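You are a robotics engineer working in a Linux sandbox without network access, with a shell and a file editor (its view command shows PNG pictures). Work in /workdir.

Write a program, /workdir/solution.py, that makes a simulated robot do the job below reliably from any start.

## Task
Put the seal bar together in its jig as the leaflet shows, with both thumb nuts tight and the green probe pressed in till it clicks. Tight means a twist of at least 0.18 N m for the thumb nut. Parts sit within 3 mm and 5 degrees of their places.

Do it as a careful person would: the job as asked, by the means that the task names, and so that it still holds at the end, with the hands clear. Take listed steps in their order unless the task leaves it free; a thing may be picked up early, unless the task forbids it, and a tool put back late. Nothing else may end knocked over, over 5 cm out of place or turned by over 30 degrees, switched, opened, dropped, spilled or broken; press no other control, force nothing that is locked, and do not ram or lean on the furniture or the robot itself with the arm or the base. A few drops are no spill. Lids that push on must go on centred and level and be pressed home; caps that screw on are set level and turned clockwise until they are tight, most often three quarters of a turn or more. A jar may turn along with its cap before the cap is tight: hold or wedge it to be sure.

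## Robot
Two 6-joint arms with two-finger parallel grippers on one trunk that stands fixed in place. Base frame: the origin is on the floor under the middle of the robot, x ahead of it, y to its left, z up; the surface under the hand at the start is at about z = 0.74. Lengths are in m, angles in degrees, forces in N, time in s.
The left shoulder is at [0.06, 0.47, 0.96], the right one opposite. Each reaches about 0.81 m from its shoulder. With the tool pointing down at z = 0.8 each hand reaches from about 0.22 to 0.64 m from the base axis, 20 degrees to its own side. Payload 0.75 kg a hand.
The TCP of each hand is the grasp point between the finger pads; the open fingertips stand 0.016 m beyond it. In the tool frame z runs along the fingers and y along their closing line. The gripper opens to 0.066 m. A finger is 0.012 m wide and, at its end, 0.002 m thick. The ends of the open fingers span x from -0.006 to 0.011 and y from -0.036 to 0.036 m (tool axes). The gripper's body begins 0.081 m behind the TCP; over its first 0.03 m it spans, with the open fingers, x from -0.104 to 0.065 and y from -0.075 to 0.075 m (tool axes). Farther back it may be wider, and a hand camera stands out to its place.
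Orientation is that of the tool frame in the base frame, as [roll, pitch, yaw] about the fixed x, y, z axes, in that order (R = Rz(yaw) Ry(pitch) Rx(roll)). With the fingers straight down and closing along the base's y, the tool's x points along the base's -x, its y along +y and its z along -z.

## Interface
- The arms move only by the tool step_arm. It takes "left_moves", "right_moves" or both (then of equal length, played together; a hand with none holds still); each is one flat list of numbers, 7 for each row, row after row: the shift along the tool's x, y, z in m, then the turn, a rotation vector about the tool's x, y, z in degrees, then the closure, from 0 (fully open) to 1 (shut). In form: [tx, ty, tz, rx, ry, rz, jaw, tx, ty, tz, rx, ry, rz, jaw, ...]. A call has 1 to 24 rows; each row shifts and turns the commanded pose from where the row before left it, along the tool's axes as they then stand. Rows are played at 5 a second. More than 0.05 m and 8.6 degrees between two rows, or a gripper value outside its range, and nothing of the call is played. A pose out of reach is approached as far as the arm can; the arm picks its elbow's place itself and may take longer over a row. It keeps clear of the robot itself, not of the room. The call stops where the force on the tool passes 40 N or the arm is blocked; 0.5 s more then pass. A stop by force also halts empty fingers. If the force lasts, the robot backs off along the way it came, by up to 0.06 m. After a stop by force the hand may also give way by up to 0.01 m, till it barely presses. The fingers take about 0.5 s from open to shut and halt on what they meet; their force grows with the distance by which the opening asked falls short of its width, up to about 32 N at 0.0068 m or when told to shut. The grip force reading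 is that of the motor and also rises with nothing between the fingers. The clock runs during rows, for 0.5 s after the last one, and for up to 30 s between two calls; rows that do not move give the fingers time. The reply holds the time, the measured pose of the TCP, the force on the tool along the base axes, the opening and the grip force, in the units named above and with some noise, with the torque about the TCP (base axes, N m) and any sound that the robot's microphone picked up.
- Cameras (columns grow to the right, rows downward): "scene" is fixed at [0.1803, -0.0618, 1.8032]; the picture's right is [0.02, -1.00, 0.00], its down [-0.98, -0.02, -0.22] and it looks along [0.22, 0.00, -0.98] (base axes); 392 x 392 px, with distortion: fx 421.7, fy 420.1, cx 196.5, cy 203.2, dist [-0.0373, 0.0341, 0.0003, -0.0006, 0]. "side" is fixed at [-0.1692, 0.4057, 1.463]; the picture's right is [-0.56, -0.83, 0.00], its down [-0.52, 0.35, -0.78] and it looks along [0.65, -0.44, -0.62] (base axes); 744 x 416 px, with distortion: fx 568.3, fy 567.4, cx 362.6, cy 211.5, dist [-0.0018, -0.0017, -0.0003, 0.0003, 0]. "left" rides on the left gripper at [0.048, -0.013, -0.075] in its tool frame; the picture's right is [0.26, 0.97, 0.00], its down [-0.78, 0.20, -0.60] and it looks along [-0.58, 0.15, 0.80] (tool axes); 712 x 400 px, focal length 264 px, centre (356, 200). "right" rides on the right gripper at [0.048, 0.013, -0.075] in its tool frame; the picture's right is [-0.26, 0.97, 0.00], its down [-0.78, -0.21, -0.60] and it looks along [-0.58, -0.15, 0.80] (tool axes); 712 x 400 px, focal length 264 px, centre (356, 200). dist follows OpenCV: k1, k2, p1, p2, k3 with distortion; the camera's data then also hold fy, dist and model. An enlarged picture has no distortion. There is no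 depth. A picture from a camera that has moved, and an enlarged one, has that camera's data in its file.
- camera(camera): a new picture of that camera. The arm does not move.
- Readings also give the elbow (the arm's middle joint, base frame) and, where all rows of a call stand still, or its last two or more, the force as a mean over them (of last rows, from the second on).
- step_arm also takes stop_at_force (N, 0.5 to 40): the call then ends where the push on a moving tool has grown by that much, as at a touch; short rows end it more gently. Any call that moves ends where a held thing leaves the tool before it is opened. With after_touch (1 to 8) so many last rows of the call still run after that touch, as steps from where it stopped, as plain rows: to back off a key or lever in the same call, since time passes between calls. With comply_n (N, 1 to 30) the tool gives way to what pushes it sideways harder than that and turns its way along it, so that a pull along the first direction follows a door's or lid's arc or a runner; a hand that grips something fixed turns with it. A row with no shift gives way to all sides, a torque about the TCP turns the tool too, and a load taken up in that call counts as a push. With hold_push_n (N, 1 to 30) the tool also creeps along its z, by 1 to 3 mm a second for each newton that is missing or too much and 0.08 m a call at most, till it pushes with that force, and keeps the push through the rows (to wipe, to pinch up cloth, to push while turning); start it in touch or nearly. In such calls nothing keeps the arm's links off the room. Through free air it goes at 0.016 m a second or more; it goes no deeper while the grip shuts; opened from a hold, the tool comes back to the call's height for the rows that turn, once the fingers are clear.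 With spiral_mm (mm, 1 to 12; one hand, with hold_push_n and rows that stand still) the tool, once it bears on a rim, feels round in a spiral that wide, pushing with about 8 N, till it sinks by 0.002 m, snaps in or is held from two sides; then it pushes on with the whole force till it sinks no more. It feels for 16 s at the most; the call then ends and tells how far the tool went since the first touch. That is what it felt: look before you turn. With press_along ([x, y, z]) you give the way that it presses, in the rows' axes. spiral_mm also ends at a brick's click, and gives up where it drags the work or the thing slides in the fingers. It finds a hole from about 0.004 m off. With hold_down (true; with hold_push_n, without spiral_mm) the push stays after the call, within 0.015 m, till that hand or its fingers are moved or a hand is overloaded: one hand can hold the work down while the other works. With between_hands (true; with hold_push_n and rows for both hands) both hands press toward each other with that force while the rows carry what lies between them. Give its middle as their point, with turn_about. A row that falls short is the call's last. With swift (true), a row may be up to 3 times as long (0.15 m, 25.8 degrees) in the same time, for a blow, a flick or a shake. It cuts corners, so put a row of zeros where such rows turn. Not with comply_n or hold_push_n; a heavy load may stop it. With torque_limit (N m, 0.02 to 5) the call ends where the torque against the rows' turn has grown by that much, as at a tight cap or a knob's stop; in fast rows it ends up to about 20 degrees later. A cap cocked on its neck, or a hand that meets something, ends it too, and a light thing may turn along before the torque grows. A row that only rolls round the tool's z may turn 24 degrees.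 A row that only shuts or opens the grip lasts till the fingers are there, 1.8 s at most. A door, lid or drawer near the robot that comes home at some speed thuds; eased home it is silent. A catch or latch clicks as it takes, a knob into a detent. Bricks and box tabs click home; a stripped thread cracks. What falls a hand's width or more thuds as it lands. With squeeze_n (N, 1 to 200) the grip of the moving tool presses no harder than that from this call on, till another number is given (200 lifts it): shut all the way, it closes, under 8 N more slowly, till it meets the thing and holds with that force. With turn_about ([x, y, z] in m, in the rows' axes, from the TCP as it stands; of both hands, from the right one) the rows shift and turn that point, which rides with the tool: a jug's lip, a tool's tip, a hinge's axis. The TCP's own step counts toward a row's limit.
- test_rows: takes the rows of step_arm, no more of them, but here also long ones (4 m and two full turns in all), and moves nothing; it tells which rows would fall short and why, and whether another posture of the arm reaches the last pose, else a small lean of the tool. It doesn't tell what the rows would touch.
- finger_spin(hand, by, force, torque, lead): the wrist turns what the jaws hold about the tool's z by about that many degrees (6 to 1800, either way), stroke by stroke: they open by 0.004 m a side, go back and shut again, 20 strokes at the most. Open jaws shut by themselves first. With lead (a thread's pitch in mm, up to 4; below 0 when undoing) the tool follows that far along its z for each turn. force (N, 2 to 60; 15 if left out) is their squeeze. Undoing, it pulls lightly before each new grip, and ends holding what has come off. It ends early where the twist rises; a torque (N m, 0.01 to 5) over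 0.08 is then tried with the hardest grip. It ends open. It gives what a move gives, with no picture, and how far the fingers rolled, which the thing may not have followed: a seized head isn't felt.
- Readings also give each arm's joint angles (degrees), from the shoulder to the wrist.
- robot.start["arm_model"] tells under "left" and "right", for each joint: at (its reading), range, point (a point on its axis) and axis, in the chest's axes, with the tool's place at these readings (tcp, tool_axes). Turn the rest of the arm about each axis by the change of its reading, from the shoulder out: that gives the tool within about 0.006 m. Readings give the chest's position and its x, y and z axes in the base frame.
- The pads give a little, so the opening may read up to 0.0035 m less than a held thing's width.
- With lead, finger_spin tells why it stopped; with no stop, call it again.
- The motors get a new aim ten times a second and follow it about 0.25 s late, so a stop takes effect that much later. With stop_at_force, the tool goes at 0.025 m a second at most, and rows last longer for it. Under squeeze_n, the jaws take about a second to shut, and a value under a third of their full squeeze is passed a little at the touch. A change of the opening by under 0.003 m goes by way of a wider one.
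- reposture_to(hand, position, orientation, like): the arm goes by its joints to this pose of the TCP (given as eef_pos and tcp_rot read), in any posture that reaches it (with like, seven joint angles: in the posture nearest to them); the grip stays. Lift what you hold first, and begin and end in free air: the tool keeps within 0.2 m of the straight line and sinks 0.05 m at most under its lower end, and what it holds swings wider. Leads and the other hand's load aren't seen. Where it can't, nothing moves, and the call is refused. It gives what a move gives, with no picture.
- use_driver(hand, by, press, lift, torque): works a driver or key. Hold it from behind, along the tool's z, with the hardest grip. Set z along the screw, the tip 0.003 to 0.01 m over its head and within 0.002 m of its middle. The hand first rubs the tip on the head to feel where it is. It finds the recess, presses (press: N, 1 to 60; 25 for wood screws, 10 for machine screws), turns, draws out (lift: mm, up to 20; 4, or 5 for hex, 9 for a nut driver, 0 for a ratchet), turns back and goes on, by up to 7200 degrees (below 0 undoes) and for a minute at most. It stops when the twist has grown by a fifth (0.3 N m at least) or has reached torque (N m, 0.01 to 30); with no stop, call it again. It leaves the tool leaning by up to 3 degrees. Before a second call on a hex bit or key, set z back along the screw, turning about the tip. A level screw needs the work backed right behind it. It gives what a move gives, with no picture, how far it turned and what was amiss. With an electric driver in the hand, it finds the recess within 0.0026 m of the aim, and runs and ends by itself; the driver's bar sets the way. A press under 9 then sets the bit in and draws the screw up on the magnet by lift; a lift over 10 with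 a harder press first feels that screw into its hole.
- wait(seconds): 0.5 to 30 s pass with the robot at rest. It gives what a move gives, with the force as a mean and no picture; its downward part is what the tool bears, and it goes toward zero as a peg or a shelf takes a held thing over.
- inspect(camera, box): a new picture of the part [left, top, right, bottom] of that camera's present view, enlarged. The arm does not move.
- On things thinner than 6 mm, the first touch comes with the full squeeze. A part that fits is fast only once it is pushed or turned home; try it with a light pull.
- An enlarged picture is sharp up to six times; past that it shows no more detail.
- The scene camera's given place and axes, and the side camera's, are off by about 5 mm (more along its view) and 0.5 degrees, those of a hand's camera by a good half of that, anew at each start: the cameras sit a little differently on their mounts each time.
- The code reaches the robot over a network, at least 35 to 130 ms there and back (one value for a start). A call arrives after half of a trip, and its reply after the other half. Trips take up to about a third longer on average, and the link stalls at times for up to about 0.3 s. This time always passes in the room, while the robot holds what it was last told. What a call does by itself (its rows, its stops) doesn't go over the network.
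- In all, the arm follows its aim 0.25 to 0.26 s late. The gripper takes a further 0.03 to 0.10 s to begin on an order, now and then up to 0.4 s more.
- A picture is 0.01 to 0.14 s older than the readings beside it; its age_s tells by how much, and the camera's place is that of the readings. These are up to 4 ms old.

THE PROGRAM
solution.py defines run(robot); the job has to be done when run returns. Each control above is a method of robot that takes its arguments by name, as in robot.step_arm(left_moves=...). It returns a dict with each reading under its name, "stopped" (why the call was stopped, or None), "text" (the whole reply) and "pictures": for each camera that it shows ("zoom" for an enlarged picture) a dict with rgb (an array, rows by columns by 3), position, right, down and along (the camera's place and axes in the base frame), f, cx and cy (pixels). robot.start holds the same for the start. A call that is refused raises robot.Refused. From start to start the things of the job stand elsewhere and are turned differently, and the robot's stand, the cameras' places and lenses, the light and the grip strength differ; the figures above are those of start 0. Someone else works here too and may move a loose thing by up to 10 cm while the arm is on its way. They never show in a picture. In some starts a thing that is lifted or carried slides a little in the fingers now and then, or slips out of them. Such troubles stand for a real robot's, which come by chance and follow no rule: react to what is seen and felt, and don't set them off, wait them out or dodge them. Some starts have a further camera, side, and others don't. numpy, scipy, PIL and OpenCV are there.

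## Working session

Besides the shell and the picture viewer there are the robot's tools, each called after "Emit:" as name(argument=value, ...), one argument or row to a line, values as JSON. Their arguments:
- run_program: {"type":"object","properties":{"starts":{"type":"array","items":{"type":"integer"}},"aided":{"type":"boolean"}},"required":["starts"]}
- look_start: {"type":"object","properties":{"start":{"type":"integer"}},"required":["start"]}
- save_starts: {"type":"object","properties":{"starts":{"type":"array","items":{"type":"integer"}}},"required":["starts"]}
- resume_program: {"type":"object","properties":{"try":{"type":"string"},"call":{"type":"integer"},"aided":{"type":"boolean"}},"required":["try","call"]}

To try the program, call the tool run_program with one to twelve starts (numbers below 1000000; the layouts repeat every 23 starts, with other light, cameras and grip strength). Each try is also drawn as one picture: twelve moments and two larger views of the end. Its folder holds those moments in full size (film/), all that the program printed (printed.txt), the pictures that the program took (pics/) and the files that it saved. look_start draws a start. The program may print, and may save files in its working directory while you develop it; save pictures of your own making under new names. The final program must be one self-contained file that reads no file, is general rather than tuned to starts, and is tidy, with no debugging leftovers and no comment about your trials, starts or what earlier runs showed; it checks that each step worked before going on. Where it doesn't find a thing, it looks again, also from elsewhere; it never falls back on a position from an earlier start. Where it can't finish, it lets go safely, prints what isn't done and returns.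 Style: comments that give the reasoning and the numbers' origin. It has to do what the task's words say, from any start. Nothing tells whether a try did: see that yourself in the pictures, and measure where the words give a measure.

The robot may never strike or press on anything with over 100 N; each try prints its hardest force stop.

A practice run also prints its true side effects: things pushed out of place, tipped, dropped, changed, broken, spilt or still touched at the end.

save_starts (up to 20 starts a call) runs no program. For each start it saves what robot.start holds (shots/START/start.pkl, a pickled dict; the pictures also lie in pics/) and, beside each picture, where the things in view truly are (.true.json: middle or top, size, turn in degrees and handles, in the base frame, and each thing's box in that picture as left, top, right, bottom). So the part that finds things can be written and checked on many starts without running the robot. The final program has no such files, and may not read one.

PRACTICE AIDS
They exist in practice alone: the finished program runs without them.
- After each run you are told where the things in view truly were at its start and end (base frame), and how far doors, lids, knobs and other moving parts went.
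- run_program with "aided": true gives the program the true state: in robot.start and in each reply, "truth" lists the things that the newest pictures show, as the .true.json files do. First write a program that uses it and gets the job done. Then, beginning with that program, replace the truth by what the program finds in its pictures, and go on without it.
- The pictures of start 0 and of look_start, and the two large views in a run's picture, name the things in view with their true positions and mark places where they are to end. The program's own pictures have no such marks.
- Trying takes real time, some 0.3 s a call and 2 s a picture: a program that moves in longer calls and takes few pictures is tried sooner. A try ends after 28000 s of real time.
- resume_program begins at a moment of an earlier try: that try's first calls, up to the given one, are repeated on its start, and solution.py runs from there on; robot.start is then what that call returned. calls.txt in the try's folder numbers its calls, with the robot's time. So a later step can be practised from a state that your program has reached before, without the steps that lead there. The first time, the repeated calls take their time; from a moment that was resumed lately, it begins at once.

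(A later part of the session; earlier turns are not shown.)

```bash
cd /workdir && cat src/a_geo.py src/b_vision.py
```

```text
from functools import cached_property
from itertools import product

import numpy as np
import cv2
from scipy.spatial import ConvexHull
from scipy.spatial.transform import Rotation

MM = 1e-3
TABLE = 0.74                                    # height of the bench top
EX, EY, EZ = np.eye(3)
rad, deg, norm, inv, span = np.radians, np.degrees, np.linalg.norm, np.linalg.inv, np.linspace


# ---------------------------------------------------------------- geometry

def unit(v):
    v = np.asarray(v, float)
    return v / norm(v, axis=-1, keepdims=True)


def rot(axis, angle):
    """Rotation matrix about a unit axis; the angle in degrees."""
    x, y, z = axis
    k = np.array([[0, -z, y], [z, 0, -x], [-y, x, 0]])
    return np.eye(3) + np.sin(rad(angle)) * k + (1 - np.cos(rad(angle))) * k @ k


def frame(p=(0, 0, 0), R=np.eye(3)):
    """A pose as a 4 x 4 matrix, or a stack of them."""
    T = np.zeros(np.broadcast_shapes(np.shape(p)[:-1], np.shape(R)[:-2]) + (4, 4))
    T[..., :3, :3], T[..., :3, 3], T[..., 3, 3] = R, p, 1
    return T


def apply(T, points):
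    return np.asarray(points, float) @ T[:3, :3].T + T[:3, 3]


def shifted(T, d):
    return frame(T[..., :3, 3] + d, T[..., :3, :3])


def twist(x, pivot):
    """The motion that turns by the rotation vector x[3:] about pivot, then shifts by x[:3]."""
    R = Rotation.from_rotvec(x[3:]).as_matrix()
    return frame(pivot - R @ pivot + x[:3], R)


def offset(A, B):
    """Shift and rotation vector, in base axes, that lead from pose A to pose B."""
    return np.r_[B[:3, 3] - A[:3, 3], Rotation.from_matrix(B[:3, :3] @ A[:3, :3].T).as_rotvec()]


def between(A, B, t):
    return twist(offset(A, B) * t, A[:3, 3]) @ A


def heading(v):
    return deg(np.arctan2(v[1], v[0]))


def wrap(angle, period=360):
    return (angle + period / 2) % period - period / 2


class Solid:
    """A convex body, given by its corners and kept as half-spaces."""

    def __init__(self, corners, planes=None):
        self.corners = np.asarray(corners, float)
        if planes is None:
            planes = np.unique(ConvexHull(self.corners).equations.round(7), axis=0)
        self.planes = planes

    def at(self, T):
        return Solid(apply(T, self.corners), self.planes @ inv(T))

    def distance(self, points):
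        """Distance of points from the body, negative inside; too small beside an edge."""
        return (points @ self.planes[:, :3].T + self.planes[:, 3]).max(-1)

    def hides(self, eye, points, margin=-0.2 * MM):
        """Which points the body, grown by margin, hides from the eye."""
        start = self.planes[:, :3] @ eye + self.planes[:, 3] - margin
        rate = (points - eye) @ self.planes[:, :3].T
        t = -start / np.where(abs(rate) < 1e-12, 1e-12, rate)
        enter = np.where(rate < 0, t, 0).max(1)
        leave = np.where(rate >= 0, t, 1).min(1)
        return np.maximum(enter, 0) < np.minimum(leave, 1)


def box(x, y, z):
    """A box between the given limits, in mm."""
    return Solid(np.array([[a, b, c] for a in x for b in y for c in z]) * MM)


def skin(solids, step):
    """Points about step mm apart on the surfaces of solids."""
    points = []
    for solid in solids:
        for a, b, c in solid.corners[ConvexHull(solid.corners).simplices]:
            n = int(max(norm(b - a), norm(c - a), norm(c - b)) / (0.7 * step * MM)) + 1
            i, j = np.triu_indices(n + 1)
            points.append(a + np.outer(n - j, b - a) / n + np.outer(i, c - a) / n)
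    points = np.vstack([s.corners for s in solids] + points)
    _, first = np.unique(np.rint(points / (0.7 * step * MM)), axis=0, return_index=True)
    return np.vstack([s.corners for s in solids] + [points[first]])


def ring(axis, n):
    """n unit vectors round an axis."""
    u = unit(np.cross(axis, EX if abs(axis[0]) < 0.9 else EY))
    a = (np.arange(n) + 0.5) * 2 * np.pi / n
    return np.outer(np.cos(a), u) + np.outer(np.sin(a), np.cross(axis, u))


# ---------------------------------------------------------------- seeing

BLUE, BRASS, BROWN, GREEN, LIGHT, DARK, UNSEEN, ANY = range(8)
# How well a pixel's colour (column) suits the one expected (row).  Steel takes any colour
# but the bench's, and a dark pixel may be a shadow or the robot.
SUITS = np.eye(8, dtype=np.float32)
SUITS[:, UNSEEN], SUITS[:DARK, DARK], SUITS[ANY, BRASS:UNSEEN] = 0.6, 0.3, 1


class Shape:
    """What a rigid thing looks like: edges to measure it by, patches of colour to find
    it by, and convex bodies that hide things and must not be hit.  Built in mm."""

    def __init__(self):
        # An edge point: place, tangent, direction into its face, that face's normal, colour.
        self.edges = np.zeros((0, 13))
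        self.patches = np.zeros((0, 4))         # place, colour
        self.tubes = []                         # their outline depends on the view
        self.solids = []

    def _add_edges(self, points, tangent, inward, normal, colour):
        columns = np.broadcast_arrays(points * MM, tangent, inward, normal)
        self.edges = np.vstack([self.edges, np.c_[np.hstack(columns), [colour] * len(points)]])

    def line(self, a, b, inward, normal, colour, step=3):
        a, b = np.array(a, float), np.array(b, float)
        n = max(3, int(norm(b - a) / step))
        self._add_edges(np.linspace(a, b, n + 2)[1:-1], unit(b - a), inward, normal, colour)

    def block(self, x, y, z, colour, faces="xyz"):
        """A box with the rims of its faces across the named axes."""
        limits = (x, y, z)
        self.solids.append(box(*limits))
        for i in map("xyz".index, faces):
            for side in (0, 1):
                for j in {0, 1, 2} - {i}:
                    for end in (0, 1):
                        a = np.zeros(3)
                        a[i], a[j] = limits[i][side], limits[j][end]
                        along = np.eye(3)[3 - i - j]
                        self.line(a + along * limits[3 - i - j][0], a + along * limits[3 - i - j][1],
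                                  np.eye(3)[j] * (1 - 2 * end), np.eye(3)[i] * (2 * side - 1), colour)

    def circle(self, centre, normal, radius, colour, hole=False):
        out = ring(normal, int(np.clip(5 * radius, 16, 48)))
        self._add_edges(centre + radius * out, np.cross(normal, out), out if hole else -out,
                        normal, colour)

    def tube(self, a, b, radius, colour, ends=(True, True)):
        """A cylinder, with the rims of those ends that have a sharp one."""
        a, b = np.array(a, float), np.array(b, float)
        axis = unit(b - a)
        self.tubes.append((a * MM, b * MM, radius * MM, colour))
        self.solids.append(Solid(np.vstack([e + radius * ring(axis, 12) for e in (a, b)]) * MM))
        out = ring(axis, int(np.clip(5 * radius, 16, 48)))
        for centre, normal, sharp in zip((a, b), (-axis, axis), ends):
            if sharp:
                self.circle(centre, normal, radius, colour)
                self._add_edges(centre + radius * out, np.cross(axis, out), -normal, out, colour)

    def patch(self, xs, ys, zs, colour):
        grid = np.stack(np.meshgrid(xs, ys, zs), -1).reshape(-1, 3) * MM
        self.patches = np.vstack([self.patches, np.c_[grid, [colour] * len(grid)]])

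    def plus(self, other, T):
        """This shape together with another that stands at T in its frame."""
        both, R = Shape(), T[:3, :3]
        e, p = other.edges, other.patches
        both.edges = np.vstack([self.edges, np.c_[apply(T, e[:, :3]), e[:, 3:6] @ R.T,
                                                  e[:, 6:9] @ R.T, e[:, 9:12] @ R.T, e[:, 12]]])
        both.patches = np.vstack([self.patches, np.c_[apply(T, p[:, :3]), p[:, 3]]])
        both.tubes = self.tubes + [(apply(T, a), apply(T, b), r, c) for a, b, r, c in other.tubes]
        both.solids = self.solids + other.solids_at(T)
        return both

    def solids_at(self, T):
        return [s.at(T) for s in self.solids]

    def outline(self, eye):
        """The edge points that face the eye: place, tangent, inward direction, colour."""
        e = self.edges
        e = e[(unit(eye - e[:, :3]) * e[:, 9:12]).sum(1) > 0.12]
        found = [e[:, [0, 1, 2, 3, 4, 5, 6, 7, 8, 12]]]
        for a, b, radius, colour in self.tubes:
            axis = unit(b - a)
            across = eye - a - axis * ((eye - a) @ axis)
            sine = radius / norm(across)
            if sine < 0.9:
                n = int(np.clip(norm(b - a) / MM, 6, 40))
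                for side in (-1, 1):
                    out = sine * unit(across) + side * np.sqrt(1 - sine ** 2) * np.cross(axis, unit(across))
                    points = np.linspace(a, b, n + 2)[1:-1] + radius * out
                    found.append(np.c_[points, np.tile(np.r_[axis, -out, colour], (n, 1))])
        return np.vstack(found)


def tints(rgb):
    """Logarithmic lightness, red against blue, and green against both: light of another
    strength or cast only adds a constant to each."""
    r, g, b = np.moveaxis(np.log(cv2.GaussianBlur(rgb, (0, 0), 0.7) + 8), 2, 0)
    return np.stack([(r + g + b) / 3, r - b, g - (r + b) / 2], -1)


def bench_tint(rgb):
    t = tints(rgb.astype(np.float32)).reshape(-1, 3)
    return np.median(t[(t[:, 1] < -0.25) & (t[:, 0] > np.log(50))], axis=0)


def camera_pose(picture):
    axes = np.array([picture["right"], picture["down"], picture["along"]]).T
    return frame(picture["position"], Rotation.from_matrix(axes).as_matrix())


class Shot:
    """A picture without distortion, with the pose of its camera.  Screens are the solids
    of the robot that may be in the way."""

    def __init__(self, picture, pose, tint, screens=()):
        self.rgb = picture["rgb"].astype(np.float32)
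        self.f = picture["f"]
        self.centre = np.array([picture["cx"], picture["cy"]]) - 0.5
        self.size = np.array(self.rgb.shape[1::-1])
        self.pose = pose
        # Against the bench's blue, grey things are 0.5 redder, brass and the plate 1.3;
        # brass is 0.25 greener than the plate, and the probe 0.5.
        light, red, green = np.moveaxis(tints(self.rgb) - tint, 2, 0)
        self.colours = np.where(light > -0.1, LIGHT, DARK).astype(np.uint8)
        self.colours[(red < 0.22) & (light > -0.7)] = BLUE
        self.colours[red > 0.85] = BROWN
        self.colours[(red > 0.8) & (green > 0.11)] = BRASS
        self.colours[(red < 0.7) & (green > 0.28)] = GREEN
        self.screens = [solid.at(inv(pose)) for solid in screens]

    def pixels(self, points):
        """Where points show, and how far ahead of the camera they are."""
        c = apply(inv(self.pose), points)
        return self.centre + self.f * c[..., :2] / np.maximum(c[..., 2:], 1e-3), c[..., 2]

    def covers(self, uv, border=4):
        return ((uv > border) & (uv < self.size - 1 - border)).all(-1)

    def plan(self, points):
        """The colour behind each of many points, with the robot blanked out."""
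        v, u = np.mgrid[2:self.size[1]:4, 2:self.size[0]:4]
        rays = np.c_[(np.c_[u.ravel(), v.ravel()] - self.centre) / self.f, np.ones(u.size)]
        hidden = np.zeros(u.size, np.uint8)
        for solid in self.screens:
            hidden |= solid.hides(np.zeros(3), 2 * rays, MM)
        hidden = cv2.resize(cv2.dilate(hidden.reshape(u.shape), None), self.colours.shape[::-1])
        uv, depth = self.pixels(points)
        uv[depth < 0.02] = -1
        return cv2.remap(np.where(hidden, UNSEEN, self.colours).astype(np.uint8), uv.astype(np.float32), None,
                         cv2.INTER_NEAREST, borderValue=UNSEEN)

    def colour_at(self, uv):
        u, v = np.moveaxis(np.clip(np.rint(uv), 0, self.size - 1).astype(int), -1, 0)
        return self.colours[v, u]

    def point_at(self, uv, height):
        ray = self.pose[:3, :3] @ np.r_[(np.asarray(uv) - self.centre) / self.f, 1]
        return self.pose[:3, 3] + ray * (height - self.pose[2, 3]) / ray[2]

    def sees(self, points, solids):
        uv, depth = self.pixels(points)
        seen = self.covers(uv) & (depth > 0.02)
        for solid in solids:
            seen[seen] = ~solid.hides(self.pose[:3, 3], points[seen])
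        local = apply(inv(self.pose), points)
        for solid in self.screens:
            seen[seen] = ~solid.hides(np.zeros(3), local[seen], 0.7 * MM)
        return seen

    def motion(self, points, centre):
        """Where points show, and how those pixels move with a twist about the centre."""
        uv, depth = self.pixels(points)
        pull = np.dstack([np.tile(np.eye(2), (len(uv), 1, 1)), (self.centre - uv) / self.f])
        pull = (self.f / depth)[:, None, None] * pull @ self.pose[:3, :3].T
        return uv, np.dstack([pull, np.cross((points - centre)[:, None], pull)])

    def outline(self, shape, T, solids):
        """The shape's edge points in view, their normals in the picture and the colours inside."""
        e = shape.outline(apply(inv(T), self.pose[:3, 3]))
        e = e[self.sees(apply(T, e[:, :3]), solids + shape.solids_at(T))]
        points = apply(T, e[:, :3])
        uv, _ = self.pixels(points)
        tangent, inward = (self.pixels(apply(T, e[:, :3] + 1e-4 * e[:, k:k + 3]))[0] - uv for k in (3, 6))
        normal = unit(tangent[:, ::-1] * [1, -1] + 1e-12)
        return points, normal * np.where((normal * inward).sum(1) < 0, -1, 1)[:, None], e[:, 9].astype(int)

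    @cached_property
    def evidence(self):
        """Pictures of how well each pixel suits each colour, and then of how near it is to an
        edge whose normal has each of 12 directions.  Beyond the border all is undecided."""
        smooth = cv2.GaussianBlur(self.rgb, (0, 0), 1.2)
        du, dv = (cv2.Sobel(smooth, -1, *order, scale=0.25) for order in ((1, 0), (0, 1)))
        doubled = ((du + 1j * dv) ** 2).sum(2)
        slope = 10 * np.sqrt(doubled)
        edges = cv2.Canny(slope.real.astype(np.int16), slope.imag.astype(np.int16), 60, 110, L2gradient=True) > 0
        angle = np.angle(slope, deg=True)
        layers = [cv2.GaussianBlur(row[self.colours], (0, 0), 2) for row in SUITS]
        for direction in range(0, 180, 15):
            elsewhere = ~(edges & (abs(wrap(angle - direction, 180)) < 20))
            layers.append(1 / (1 + cv2.distanceTransform(elsewhere.astype(np.uint8), cv2.DIST_L2, 3) ** 1.5 / 6))
        return np.pad(np.array(layers)[:, 1:-1, 1:-1], ((0, 0), (1, 1), (1, 1)), constant_values=0.4)

    def edge_offsets(self, uv, normal, colour, reach):
        """How far along normal (which points into the face) the best edge lies from each
        pixel, and whether there is one with the face's colour on its inner side."""
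        steps = np.arange(-reach - 2, reach + 3)
        path = uv[:, None] + steps[:, None] * normal[:, None]
        along = normal[:, None, ::-1] * [1.5, -1.5]
        profile = sum(cv2.remap(self.rgb, (path + k * along).astype(np.float32), None, cv2.INTER_LINEAR,
                                borderMode=cv2.BORDER_REPLICATE) for k in (-1, 0, 1)) / 3
        slope = norm(profile[:, 2:] - profile[:, :-2], axis=2)
        before, mid, after = slope[:, :-2], slope[:, 1:-1], slope[:, 2:]
        inner = self.colour_at(path[:, 2:-2] + 2.5 * normal[:, None])
        fits = (inner == colour[:, None]) | (colour[:, None] == ANY)
        peak = (mid > before) & (mid >= after) & (mid > 9) & fits
        score = peak * np.sqrt(mid) * np.exp(-0.5 * (steps[2:-2] / (0.6 * reach)) ** 2)
        i, k = np.arange(len(uv)), score.argmax(1)
        bend = np.minimum(before[i, k] - 2 * mid[i, k] + after[i, k], -1e-6)
        return steps[2:-2][k] + 0.5 * (before[i, k] - after[i, k]) / bend, peak[i, k]


def spread(shift, turn):
    """Standard deviations of a pose from mm and degrees, each one number or three."""
    return np.r_[np.ones(3) * shift * MM, rad(np.ones(3) * turn)]


def search(shape, T, shots, sigma, pivot, solids, rng):
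    """The pose near T at which the shape's edges and colours agree best with the pictures,
    by differential evolution: a local fit would lock on to the nearest of many parallel edges."""
    views = []
    for shot in shots:
        points, normal, colour = shot.outline(shape, T, solids)
        patches = np.c_[apply(T, shape.patches[:, :3]), shape.patches[:, 3]]
        patches = patches[shot.sees(patches[:, :3], solids + shape.solids_at(T))]
        direction = np.rint(deg(np.arctan2(normal[:, 1], normal[:, 0])) / 15) % 12
        marks = np.vstack([rng.permutation(np.c_[points, len(SUITS) + direction])[:120], rng.permutation(patches)[:60]])
        uv, J = shot.motion(marks[:, :3], pivot)
        views.append((shot, marks[:, 3].astype(int), (uv + 0.5).T.astype(np.float32), (J * sigma).transpose(1, 2, 0)))

    def score(x):
        total = -0.5 * (x ** 2).sum(1)
        for shot, layer, uv, J in views:
            u, v = (np.clip(uv[k] + x @ J[k], 0, shot.size[k] - 1).astype(int) for k in (0, 1))
            total += 0.8 * shot.evidence[layer, v, u].sum(1)
        return total

    x = 1.3 * rng.standard_normal((3000, 6))
    x = x[np.argsort(-score(x))[:120]]
    scores = score(x)
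    for _ in range(70):
        a, b = rng.integers(len(x), size=(2, len(x)))
        leaders = x[rng.choice(np.argsort(-scores)[:25], len(x))]
        trial = x + rng.uniform(0.2, 0.9, (len(x), 1)) * (leaders - x + x[a] - x[b])
        new = score(trial)
        x[new > scores], scores = trial[new > scores], np.maximum(new, scores)
    return twist(x[scores.argmax()] * sigma, pivot) @ T


class Fit:
    """A measured pose; share is the part of the expected edge points that were found."""

    def __init__(self, pose, found, share, cov):
        self.pose, self.found, self.share, self.cov = pose, found, share, cov


def match_edges(shape, T, prior, shots, sigma, pivot, solids, reaches):
    """Least squares on the distances between the shape's edges and the pictures', which
    are sought again within each of the reaches (mm).  The prior pose holds what the
    edges leave open."""
    for reach in reaches:
        x = offset(frame(pivot), T @ inv(prior) @ frame(pivot))
        centre = pivot + x[:3]
        rows, expected = [], 0
        for shot in shots:
            points, normal, colour = shot.outline(shape, T, solids)
            if len(points):
                uv, J = shot.motion(points, centre)
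                scale = MM * shot.f / shot.pixels(points)[1]
                pixels = int(np.clip(round(reach * np.median(scale)), 2, 30))
                miss, ok = shot.edge_offsets(uv, normal, colour, pixels)
                noise = np.hypot(0.3, 0.1 * scale)
                rows.append(np.c_[(normal[..., None] * J).sum(1), miss, noise, np.maximum(noise, pixels / 4)][ok])
                expected += len(points)
        if not rows:
            return Fit(prior, 0, 0, np.diag(sigma ** 2))
        rows = np.vstack(rows)
        J, (miss, noise, width), step = rows[:, :6], rows[:, 6:].T, np.zeros(6)
        for narrowing in (3, 2, 1, 1):
            # Neighbouring points share their errors, so four count as one.
            weight = 0.25 / noise ** 2 / (1 + ((miss - J @ step) / (narrowing * width)) ** 2) ** 2
            information = J.T @ (J * weight[:, None]) + np.diag(sigma ** -2)
            step = np.linalg.solve(information, J.T @ (weight * miss) - x / sigma ** 2)
        T = twist(step, centre) @ T
    found = int((abs(miss - J @ step) < 2 * noise).sum())
    return Fit(T, found, found / expected, np.linalg.inv(information))


def locate(shape, T, shots, sigma, pivot=None, solids=()):
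    """Measure a shape that is expected at T, give or take sigma about the pivot."""
    pivot, solids, rng = T[:3, 3] if pivot is None else pivot, list(solids), np.random.default_rng(0)
    fits = []
    while len(fits) < 2 or len(fits) < 5 and max(fit.share for fit in fits) < 0.7:
        start = search(shape, T, shots, sigma, pivot, solids, rng) if fits else T
        fits.append(match_edges(shape, start, T, shots, sigma, pivot, solids, (2, 1.5, 1, 0.7, 0.5, 0.5)))
    return max(fits, key=lambda fit: fit.found)
```

```bash
cd /workdir && cat src/c_shapes.py src/d_arm.py
```

```text
# ---------------------------------------------------------------- the things
# Sizes in mm, measured in enlarged pictures.

BAR_TOP, CLAMP_TOP, PLATE_TOP, STUD_TOP, STUD_Y, GROOVE_X = 28, 44, 54, 67, 52, 16


def make_bar():
    """The bar in its jig.  Origin: on the bench under the middle hole; the black block is at -y."""
    s, top = Shape(), BAR_TOP
    s.block((-27, 27), (-85, 85), (8, top), BRASS)
    s.block((-29, 29), (-113, -85), (8, top), DARK)
    # The grooves interrupt the rim at which the brass meets the block.
    across_groove = (abs(s.edges[:, 1] + 85 * MM) < 1e-6) & (abs(abs(s.edges[:, 0]) - GROOVE_X * MM) < 9.5 * MM)
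    s.edges = s.edges[~across_groove]
    s.circle((0, 0, top), EZ, 2.9, BRASS, hole=True)
    for side in (-1, 1):
        x = side * GROOVE_X
        for wall in (-1, 1):
            s.line((x + wall * 6.5, -85, top), (x + wall * 6.5, 77, top), wall * EX, EZ, BRASS, 6)
            s.line((x + wall * 9.05, -106, top), (x + wall * 9.05, -86, top), wall * EX, EZ, ANY)
        s.line((x - 6, 77.2, top), (x + 6, 77.2, top), EY, EZ, BRASS, 2)
        s.line((x - 8, -106.8, top), (x + 8, -106.8, top), -EY, EZ, ANY, 2)
        s.tube((0, side * STUD_Y, top), (0, side * STUD_Y, STUD_TOP - 3), 2.95, ANY, (False, False))
        s.solids += [box((-2, 2), side * STUD_Y + np.array([-2, 2]), (top, STUD_TOP))]
        s.solids += [box((side * 28, side * 38), (y - 11, y + 11), (8, 18)) for y in (-62, 62)]
    s.block((-42, 42), (-128.2, 100.1), (0, 6.9), LIGHT, "z")
    s.solids += [box((-20, 20), (-124, 96), (8, 18)), box((-12, 12), (-152, 124), (0, 5))]
    s.patch(span(-24, 24, 5), span(-82, 82, 20), top, BRASS)
    s.patch(span(-26, 26, 6), span(-110, -88, 4), top, DARK)
    s.patch((-39, 39), span(-124, 96, 20), 8, LIGHT)
    s.patch(span(-38, 38, 8), (-126, 98), 8, LIGHT)
    s.patch((-48, 48), span(-124, 96, 20), 0, BLUE)
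    s.patch((-38, -28, -18, 18, 28, 38), (-134, 106), 0, BLUE)
    return s


def make_heater():
    """Along y, about its middle; the ceramic end is at -y."""
    s = Shape()
    s.tube((0, -71, 0), (0, 90, 0), 6.25, ANY, (False, True))
    s.tube((0, -90, 0), (0, -71.3, 0), 8.5, LIGHT)
    s.patch((-4, 0, 4), span(-64, 86, 12), 3, ANY)
    s.patch((-6, 0, 6), span(-86, -72, 4), 5, LIGHT)
    s.patch((-13, 13), span(-90, -74, 5), 0, BLUE)
    s.patch((-11, 11), span(80, 92, 5), 0, BLUE)
    s.patch(span(-9, 9, 5), (-99, 99), 0, BLUE)
    return s


def make_slab(thickness, colour):
    """The clamp or the plate: along y, about the middle of its underside."""
    s = Shape()
    s.block((-27, 27), (-80, 80), (0.7, thickness), BROWN if colour == BROWN else ANY)
    for y in (-STUD_Y, 0, STUD_Y):
        s.circle((0, y, thickness), EZ, 3.55, colour, hole=True)
    s.patch((-23, -10, 10, 23), span(-76, 76, 12), thickness, colour)
    s.patch((-35, 35), span(-76, 76, 12), thickness / 2, BLUE)
    s.patch(span(-22, 22, 8), (-76, 76), thickness, colour)
    s.patch(span(-24, 24, 8), (-88, 88), thickness / 2, BLUE)
    return s


def make_nut():
    """Upright, about the middle of its underside."""
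    s = Shape()
    s.tube((0, 0, 6.4), (0, 0, 19), 13.8, ANY)
    s.tube((0, 0, 0), (0, 0, 6.4), 7.4, ANY, (True, False))
    s.circle((0, 0, 19), EZ, 3.45, ANY, hole=True)
    for x, y, _ in ring(EZ, 12):
        s.patch(11 * x, 11 * y, 19, ANY)
        s.patch(6 * x, 6 * y, 19, ANY)
        s.patch(21 * x, 21 * y, 12, BLUE)
    return s


def make_probe():
    """Along y, about the middle of its handle; the tip is at -y."""
    s = Shape()
    s.tube((0, -13, 0), (0, 11, 0), 9, GREEN, (True, False))
    s.tube((0, 11, 0), (0, 14, 0), 6.5, GREEN, (False, True))
    s.tube((0, -19, 0), (0, -13, 0), 8, ANY, (True, False))
    s.tube((0, -50, 0), (0, -19, 0), 2.5, ANY, (False, False))
    s.tube((0, -52, 0), (0, -50, 0), 1.3, ANY, (True, False))
    s.patch((-6, 0, 6), span(-11, 11, 6), 5, GREEN)
    s.patch((-3, 3), -17, 5, ANY)
    s.patch(0, span(-49, -23, 10), 2, ANY)
    s.patch((-14, 14), span(-14, 14, 4), 0, BLUE)
    s.patch((-7, 7), span(-48, -28, 3), 0, BLUE)
    s.patch((-6, 0, 6), 20, 0, BLUE)
    return s


def make_rack():
    """The heaters' rack, about the middle of its foot."""
    s = Shape()
    s.block((-50.4, 50.4), (-73, 73), (0, 3), LIGHT, "z")
    s.solids += [box((-45, 45), (y - 5.5, y + 5.5), (3, 23)) for y in (-55, 55)]
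    s.patch((-46, -10, 0, 10, 46), span(-66, 66, 8), 3, ANY)
    s.patch((-58, 58), span(-66, 66, 10), 0, BLUE)
    s.patch((-46, -9, 0, 9, 46), (-81, 81), 0, BLUE)
    return s


def fingertips(gap):
    """The edges of the last 20 mm of the fingers, which the hand's camera sees against the bench."""
    s = Shape()
    for side in (-1, 1):
        y = side * (gap / MM / 2 - 0.43)
        s.line((-4.9, y, 16), (4.9, y, 16), -EZ, -side * EY, DARK, 0.7)
        s.line((-4.9, y, 16), (-11.65, y + side * 1.8, -4), EX, -side * EY, DARK, 1)
        s.line((4.9, y + side * 2.05, 16), (8.85, y + side * 10.9, -4), -side * EY, EX, DARK, 1)
    return s


def fingers(gap):
    """The two fingers as wedges, in the tool's frame."""
    blade = [(-5, 16, 2), (5, 16, 2), (-12, -4, 8), (-22, -56, 27), (17, -38, 26), (-18, -80, 27), (15, -80, 27)]
    knuckle = [(17, -38, 25), (26, -50, 27), (27, -60, 27), (15, -66, 27), (0, -50, 27)]
    return [Solid([np.array([x, side * (gap / MM / 2 + y), z]) * MM for x, z, thick in part for y in (0, thick)])
            for side in (-1, 1) for part in (blade, knuckle)]


# The rest of the hand: rail, motor, the camera in use and the spare one opposite; and the arm.
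GRIPPER = [box((-24, 20), (-77, 77), (-108, -78)), box((-34, 26), (-30, 30), (-215, -100)),
           box((46, 63), (-24, 24), (-96, -78)),
           Solid([np.array([x, y, z]) * MM for y in (-25, 25) for x, z in
                  ((-107, -95), (-116, -118), (-70, -138), (-30, -140), (-30, -115), (-62, -110))])]
LOWER_ARM, UPPER_ARM = box((-40, 40), (-48, 48), (-330, 20)), box((-100, 40), (-55, 55), (-330, 45))
BAR, RACK = make_bar(), make_rack()
DECK = box((0, 200), (-600, 600), (700, 850))   # the robot's own, in the base frame


# ---------------------------------------------------------------- the arms
# Link lengths follow from robot.start["arm_model"].  The joints are waist, shoulder, elbow,
# forearm roll, wrist pitch and tool roll, in radians about z, y, y, z, y, z.

ELBOW, FOREARM, HAND = np.array([0.0595, 0, 0.3]), 0.3, 0.1998
UPPER, STRAIGHT = norm(ELBOW), np.arctan2(ELBOW[0], ELBOW[2])
# Inside the joints' ranges, and clear of the straight elbow and the straight wrist.
LOWEST = rad([-120, -60, deg(STRAIGHT) + 9, -110, 16, -171])
HIGHEST = rad([120, 67, 160, 110, 120, 171])
# Half the play that friction leaves between a joint and its aim.
SLACK = rad([0.3, 0.75, 0.38, 0.1, 0.08, 0.2])
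WIDEST = 0.066


class Trouble(Exception):
    """A step did not work out; the job looks again and tries anew."""


def spin(axis, angles):
    return Rotation.from_rotvec(np.multiply.outer(angles, axis)).as_matrix()


def links(q, side):
    """Frames at the elbow, the wrist and the TCP, for one set of joints or a stack."""
    q0, q1, q2, q3, q4, q5 = np.asarray(q).T
    upper = spin(EZ, q0) @ spin(EY, q1)
    fore = upper @ spin(EY, q2) @ spin(EZ, q3)
    tool = fore @ spin(EY, q4) @ spin(EZ, q5)
    elbow = shoulder(side) + upper @ ELBOW
    wrist = elbow + FOREARM * fore[..., 2]
    return frame(elbow, upper), frame(wrist, fore), frame(wrist + HAND * tool[..., 2], tool)


def shoulder(side):
    return np.array([0.06, -0.47 * side, 0.96])


def solve_joints(T, side):
    """The joints, elbow up, for a pose of the TCP or a stack; out of reach the elbow is straight."""
    x, y, z = (T[..., :3, 3] - HAND * T[..., :3, 2] - shoulder(side)).T
    bend = np.arccos(np.clip((x * x + y * y + z * z - UPPER ** 2 - FOREARM ** 2) / (2 * UPPER * FOREARM), -1, 1))
    waist = np.arctan2(y, x)
    lift = np.arctan2(np.hypot(x, y), z) - np.arctan2(FOREARM * np.sin(bend), UPPER + FOREARM * np.cos(bend))
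    W = np.swapaxes(spin(EZ, waist) @ spin(EY, lift + bend), -1, -2) @ T[..., :3, :3]
    return np.stack([waist, lift - STRAIGHT, bend + STRAIGHT, np.arctan2(W[..., 1, 2], W[..., 0, 2]),
                     np.arccos(np.clip(W[..., 2, 2], -1, 1)), np.arctan2(W[..., 2, 1], -W[..., 2, 0])], -1)


def leaning(azimuth, tilt, roll=0):
    """The tool tilted from straight down toward an azimuth; at roll 0 its camera is underneath."""
    return rot(EZ, azimuth) @ rot(EY, 180 - tilt) @ rot(EZ, roll)


def jacobian(function, x):
    """How the pose function(x) moves with each number in x."""
    here = function(x)
    return np.array([offset(here, function(x + d)) for d in 1e-5 * np.eye(len(x))]).T / 1e-5


class Arm:
    """One arm.  Its poses are true ones, of the point between the fingertips' middles: the
    readings are corrected by what the hand's camera has seen of the bar."""

    # What may be off, as seen from the hand's camera: the joints' zeros, the hand on the
    # wrist, and the shoulder's place against the scene camera's idea of the bar.
    DOUBT = np.r_[rad([1.5, 1.3, 1.3, 4, 2.5, 2.5]), spread(2, 0.3), np.array([7, 7, 3]) * MM]

    def __init__(self, robot, name):
        self.robot, self.name = robot, name
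        self.side = 1 if name == "right" else -1
        self.errors, self.doubt, self.sightings = np.zeros(15), np.diag(self.DOUBT ** 2), []
        self.read(robot.start)
        self.aim, self.opening = self.q, self.gap
        self.edges = np.array([-SLACK, SLACK])  # aim minus joint at which it begins to move
        self.given_mount = inv(self.reading) @ camera_pose(robot.start["pictures"][name])
        self.mount = shifted(self.given_mount, -5 * MM * EX)

    # -- where the hand is

    def read(self, reply):
        self.reply = reply
        turned = Rotation.from_euler("xyz", reply[self.name + "_tcp_rot"], degrees=True)
        self.reading = frame(reply[self.name + "_eef_pos"], turned.as_matrix())
        self.gap = reply[self.name + "_finger_gap"]
        # The joints are given to 0.1 degree only, a millimetre at the hand; the pose refines them.
        q = rad(np.delete(reply[self.name + "_joint angles"], 2)) * [self.side, 1, 1, self.side, 1, self.side]
        J = jacobian(lambda x: links(x, self.side)[2], q)
        noise = np.diag(spread(0.05, 0.03) ** 2) / rad(0.03) ** 2
        self.q = q + J.T @ np.linalg.solve(J @ J.T + noise, offset(links(q, self.side)[2], self.reading))

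    def pose_at(self, q, errors=None):
        e = self.errors if errors is None else errors
        return shifted(links(q + e[:6], self.side)[2] @ twist(e[6:12], np.zeros(3)), e[12:])

    def joints_for(self, T):
        e = self.errors
        return solve_joints(shifted(T, -e[12:]) @ inv(twist(e[6:12], np.zeros(3))), self.side) - e[:6]

    def room(self, q):
        """How far joints are from their limits, in degrees; below 0 they are beyond."""
        q_true = q + self.errors[:6] * [0, 0, 1, 0, 0, 0]
        return deg(np.minimum(np.minimum(q, q_true) - LOWEST, HIGHEST - q).min(-1))

    @property
    def pose(self):
        return self.pose_at(self.q)

    def pose_doubt(self):
        """Standard deviations of the hand's pose."""
        J = jacobian(lambda e: self.pose_at(self.q, e), self.errors)
        return np.hypot(np.sqrt(np.diag(J @ self.doubt @ J.T)), spread(1, 0.25))

    def learn(self, true_pose, cov):
        """Take in a sighting of where the hand truly is, and fit the errors to all so far."""
        cov = cov + np.diag(spread(0.8, 0.2) ** 2)
        self.sightings.append((self.q, true_pose, np.linalg.inv(cov)))
        for _ in range(3):
            information, pull = np.diag(self.DOUBT ** -2), -self.errors / self.DOUBT ** 2
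            for q, seen, weight in self.sightings:
                J = jacobian(lambda e: self.pose_at(q, e), self.errors)
                information += J.T @ weight @ J
                pull += J.T @ weight @ offset(self.pose_at(q), seen)
            self.doubt = np.linalg.inv(information)
            self.errors = self.errors + self.doubt @ pull

    def camera_at(self, given):
        """The true pose of the hand's camera, from the one given with its picture."""
        return self.pose @ inv(links(self.q, self.side)[2]) @ given @ inv(self.given_mount) @ self.mount

    def solids(self, whole):
        """The fingers, or the whole arm."""
        elbow, wrist, _ = (shifted(T, self.errors[12:]) for T in links(self.q + self.errors[:6], self.side))
        rest = [UPPER_ARM.at(elbow), LOWER_ARM.at(wrist)] + [s.at(self.pose) for s in GRIPPER]
        return [s.at(self.pose) for s in fingers(self.gap)] + (rest if whole else [])

    def looking_at(self, point, azimuth, tilt, roll, distance):
        """The pose from which the camera sees a point just beyond the open fingertips."""
        R = leaning(azimuth, tilt, roll)
        return frame(point - R @ (unit([-0.25, -0.09 * self.side, 1]) * distance + self.mount[:3, 3]), R)

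    # -- moving

    def divided(self, path, shift, turn):
        """The joint path, with its steps halved till none is longer than so many mm and degrees."""
        path = np.array(path)
        while True:
            poses = links(path, self.side)[2]
            steps = inv(poses[:-1]) @ poses[1:]
            turns = np.maximum(Rotation.from_matrix(steps[:, :3, :3]).magnitude(), abs(np.diff(path, axis=0)).max(1))
            long = np.flatnonzero((norm(steps[:, :3, 3], axis=1) > shift * MM) | (deg(turns) > turn))
            if len(long) == 0:
                return path
            path = np.insert(path, long + 1, (path[long] + path[long + 1]) / 2, 0)

    def play(self, aims, **options):
        """Send joint aims as rows.  Returns why the robot stopped, if it did."""
        aims = self.divided([self.aim, *aims], 45, 8)[1:]
        for first in range(0, len(aims), 24):
            poses = links(np.vstack([self.aim, aims[first:first + 24]]), self.side)[2]
            steps = inv(poses[:-1]) @ poses[1:]
            rows = np.c_[steps[:, :3, 3], Rotation.from_matrix(steps[:, :3, :3]).as_rotvec(degrees=True),
                         [np.clip(1 - self.opening / WIDEST, 0, 1)] * len(steps)]
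            self.read(self.robot.step_arm(**{self.name + "_moves": rows.ravel().tolist()}, **options))
            if self.reply["stopped"]:
                self.aim = self.q
                return self.reply["stopped"]
            self.aim = aims[first:first + 24][-1]
        return None

    def follow(self, path, pace=20, free=True, **options):
        """Go through joint positions at pace mm a row.  A joint moves only once its aim has
        crossed the slack, so each aim leads by the edge on the side to which it turns."""
        qs = self.divided([self.q, *path], pace, min(7.5, 0.4 * pace + 2))
        way = np.diff(qs, axis=0)
        way = np.sign(way) * (abs(way) > rad(0.04))
        aims = qs[1:] + self.edges.mean(0) + way * np.diff(self.edges, axis=0) / 2
        stopped = self.play(np.vstack([aims, aims[-1]]), **options)
        if free and not stopped:
            # What a free move falls short by tells where the edge is; but the joints also
            # stick and slip by chance, so only a part of it is believed.
            short = (qs[-1] - self.q) * (0.8 if abs(qs[-1] - qs[0]).max() > rad(3) else 0.5)
            middle = self.edges.mean(0) + 0.8 * short
            half = np.clip(np.diff(self.edges, axis=0)[0] / 2 + 0.2 * way[-1] * short, 0.6 * SLACK, 1.5 * SLACK)
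            self.edges = np.array([middle - half, middle + half])
        return stopped

    def line(self, goal, start=None):
        """Joint positions along the straight line to a pose."""
        start = self.pose if start is None else start
        step = offset(start, goal)
        n = int(max(norm(step[:3]) / (10 * MM), deg(norm(step[3:])) / 5)) + 1
        return self.joints_for(np.array([between(start, goal, t) for t in span(0, 1, n + 1)[1:]]))

    def move(self, goal, pace=10, **options):
        path = self.line(goal)
        if self.room(path).min() < -3.5:
            raise Trouble("a move is out of reach")
        stopped = self.follow(path, pace, **options)
        if stopped:
            raise Trouble(stopped)

    def settle(self, goal, within=0.5):
        """Creep up to a pose till the hand is within so many mm of it, 50 mm round the TCP."""
        for _ in range(7):
            miss = offset(self.pose, goal)
            if np.hypot(norm(miss[:3]), 50 * MM * norm(miss[3:])) < within * MM:
                break
            self.move(goal)

    def grip(self, opening, rows=3, **options):
        """Work the fingers with the aims in the middle of the slack, where no joint creeps."""
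        self.opening = opening
        return self.play(np.array([self.q + self.edges.mean(0)] * rows), **options)

    def travel(self, goal, ground, load=None, pace=25):
        """Go to a pose by the joints, lifted at both ends as far as it takes to clear the ground."""
        points = np.vstack([skin(fingers(self.opening) + GRIPPER, 12)] + ([] if load is None else [load]))
        ends = np.array([self.pose, goal])
        if self.room(self.joints_for(goal)) < -2:
            raise Trouble("a pose is out of reach")
        inward = unit((shoulder(self.side) - ends[:, :3, 3]) * [1, 1, 0])
        least = min(12 * MM, ground.clearance(ends, points, 10).min() - MM)
        for back, up in ((0, 0), (0, 30), (5, 60), (15, 100), (60, 60), (40, 150), (120, 150)):
            lifted = self.joints_for(shifted(ends, (back * inward + up * EZ) * MM))
            way = np.vstack([self.q, np.clip(lifted, LOWEST, HIGHEST), self.joints_for(goal)])
            dense = np.vstack([span(a, b, 3 + int(deg(abs(b - a).max()) / 1.5)) for a, b in zip(way, way[1:])])
            if ground.clearance(self.pose_at(dense), points, 10).min() > least:
                stopped = self.follow(way[1:] if up else way[-1:], pace)
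                if stopped:
                    raise Trouble(stopped)
                return
        raise Trouble("no clear way for the " + self.name + " hand")
```

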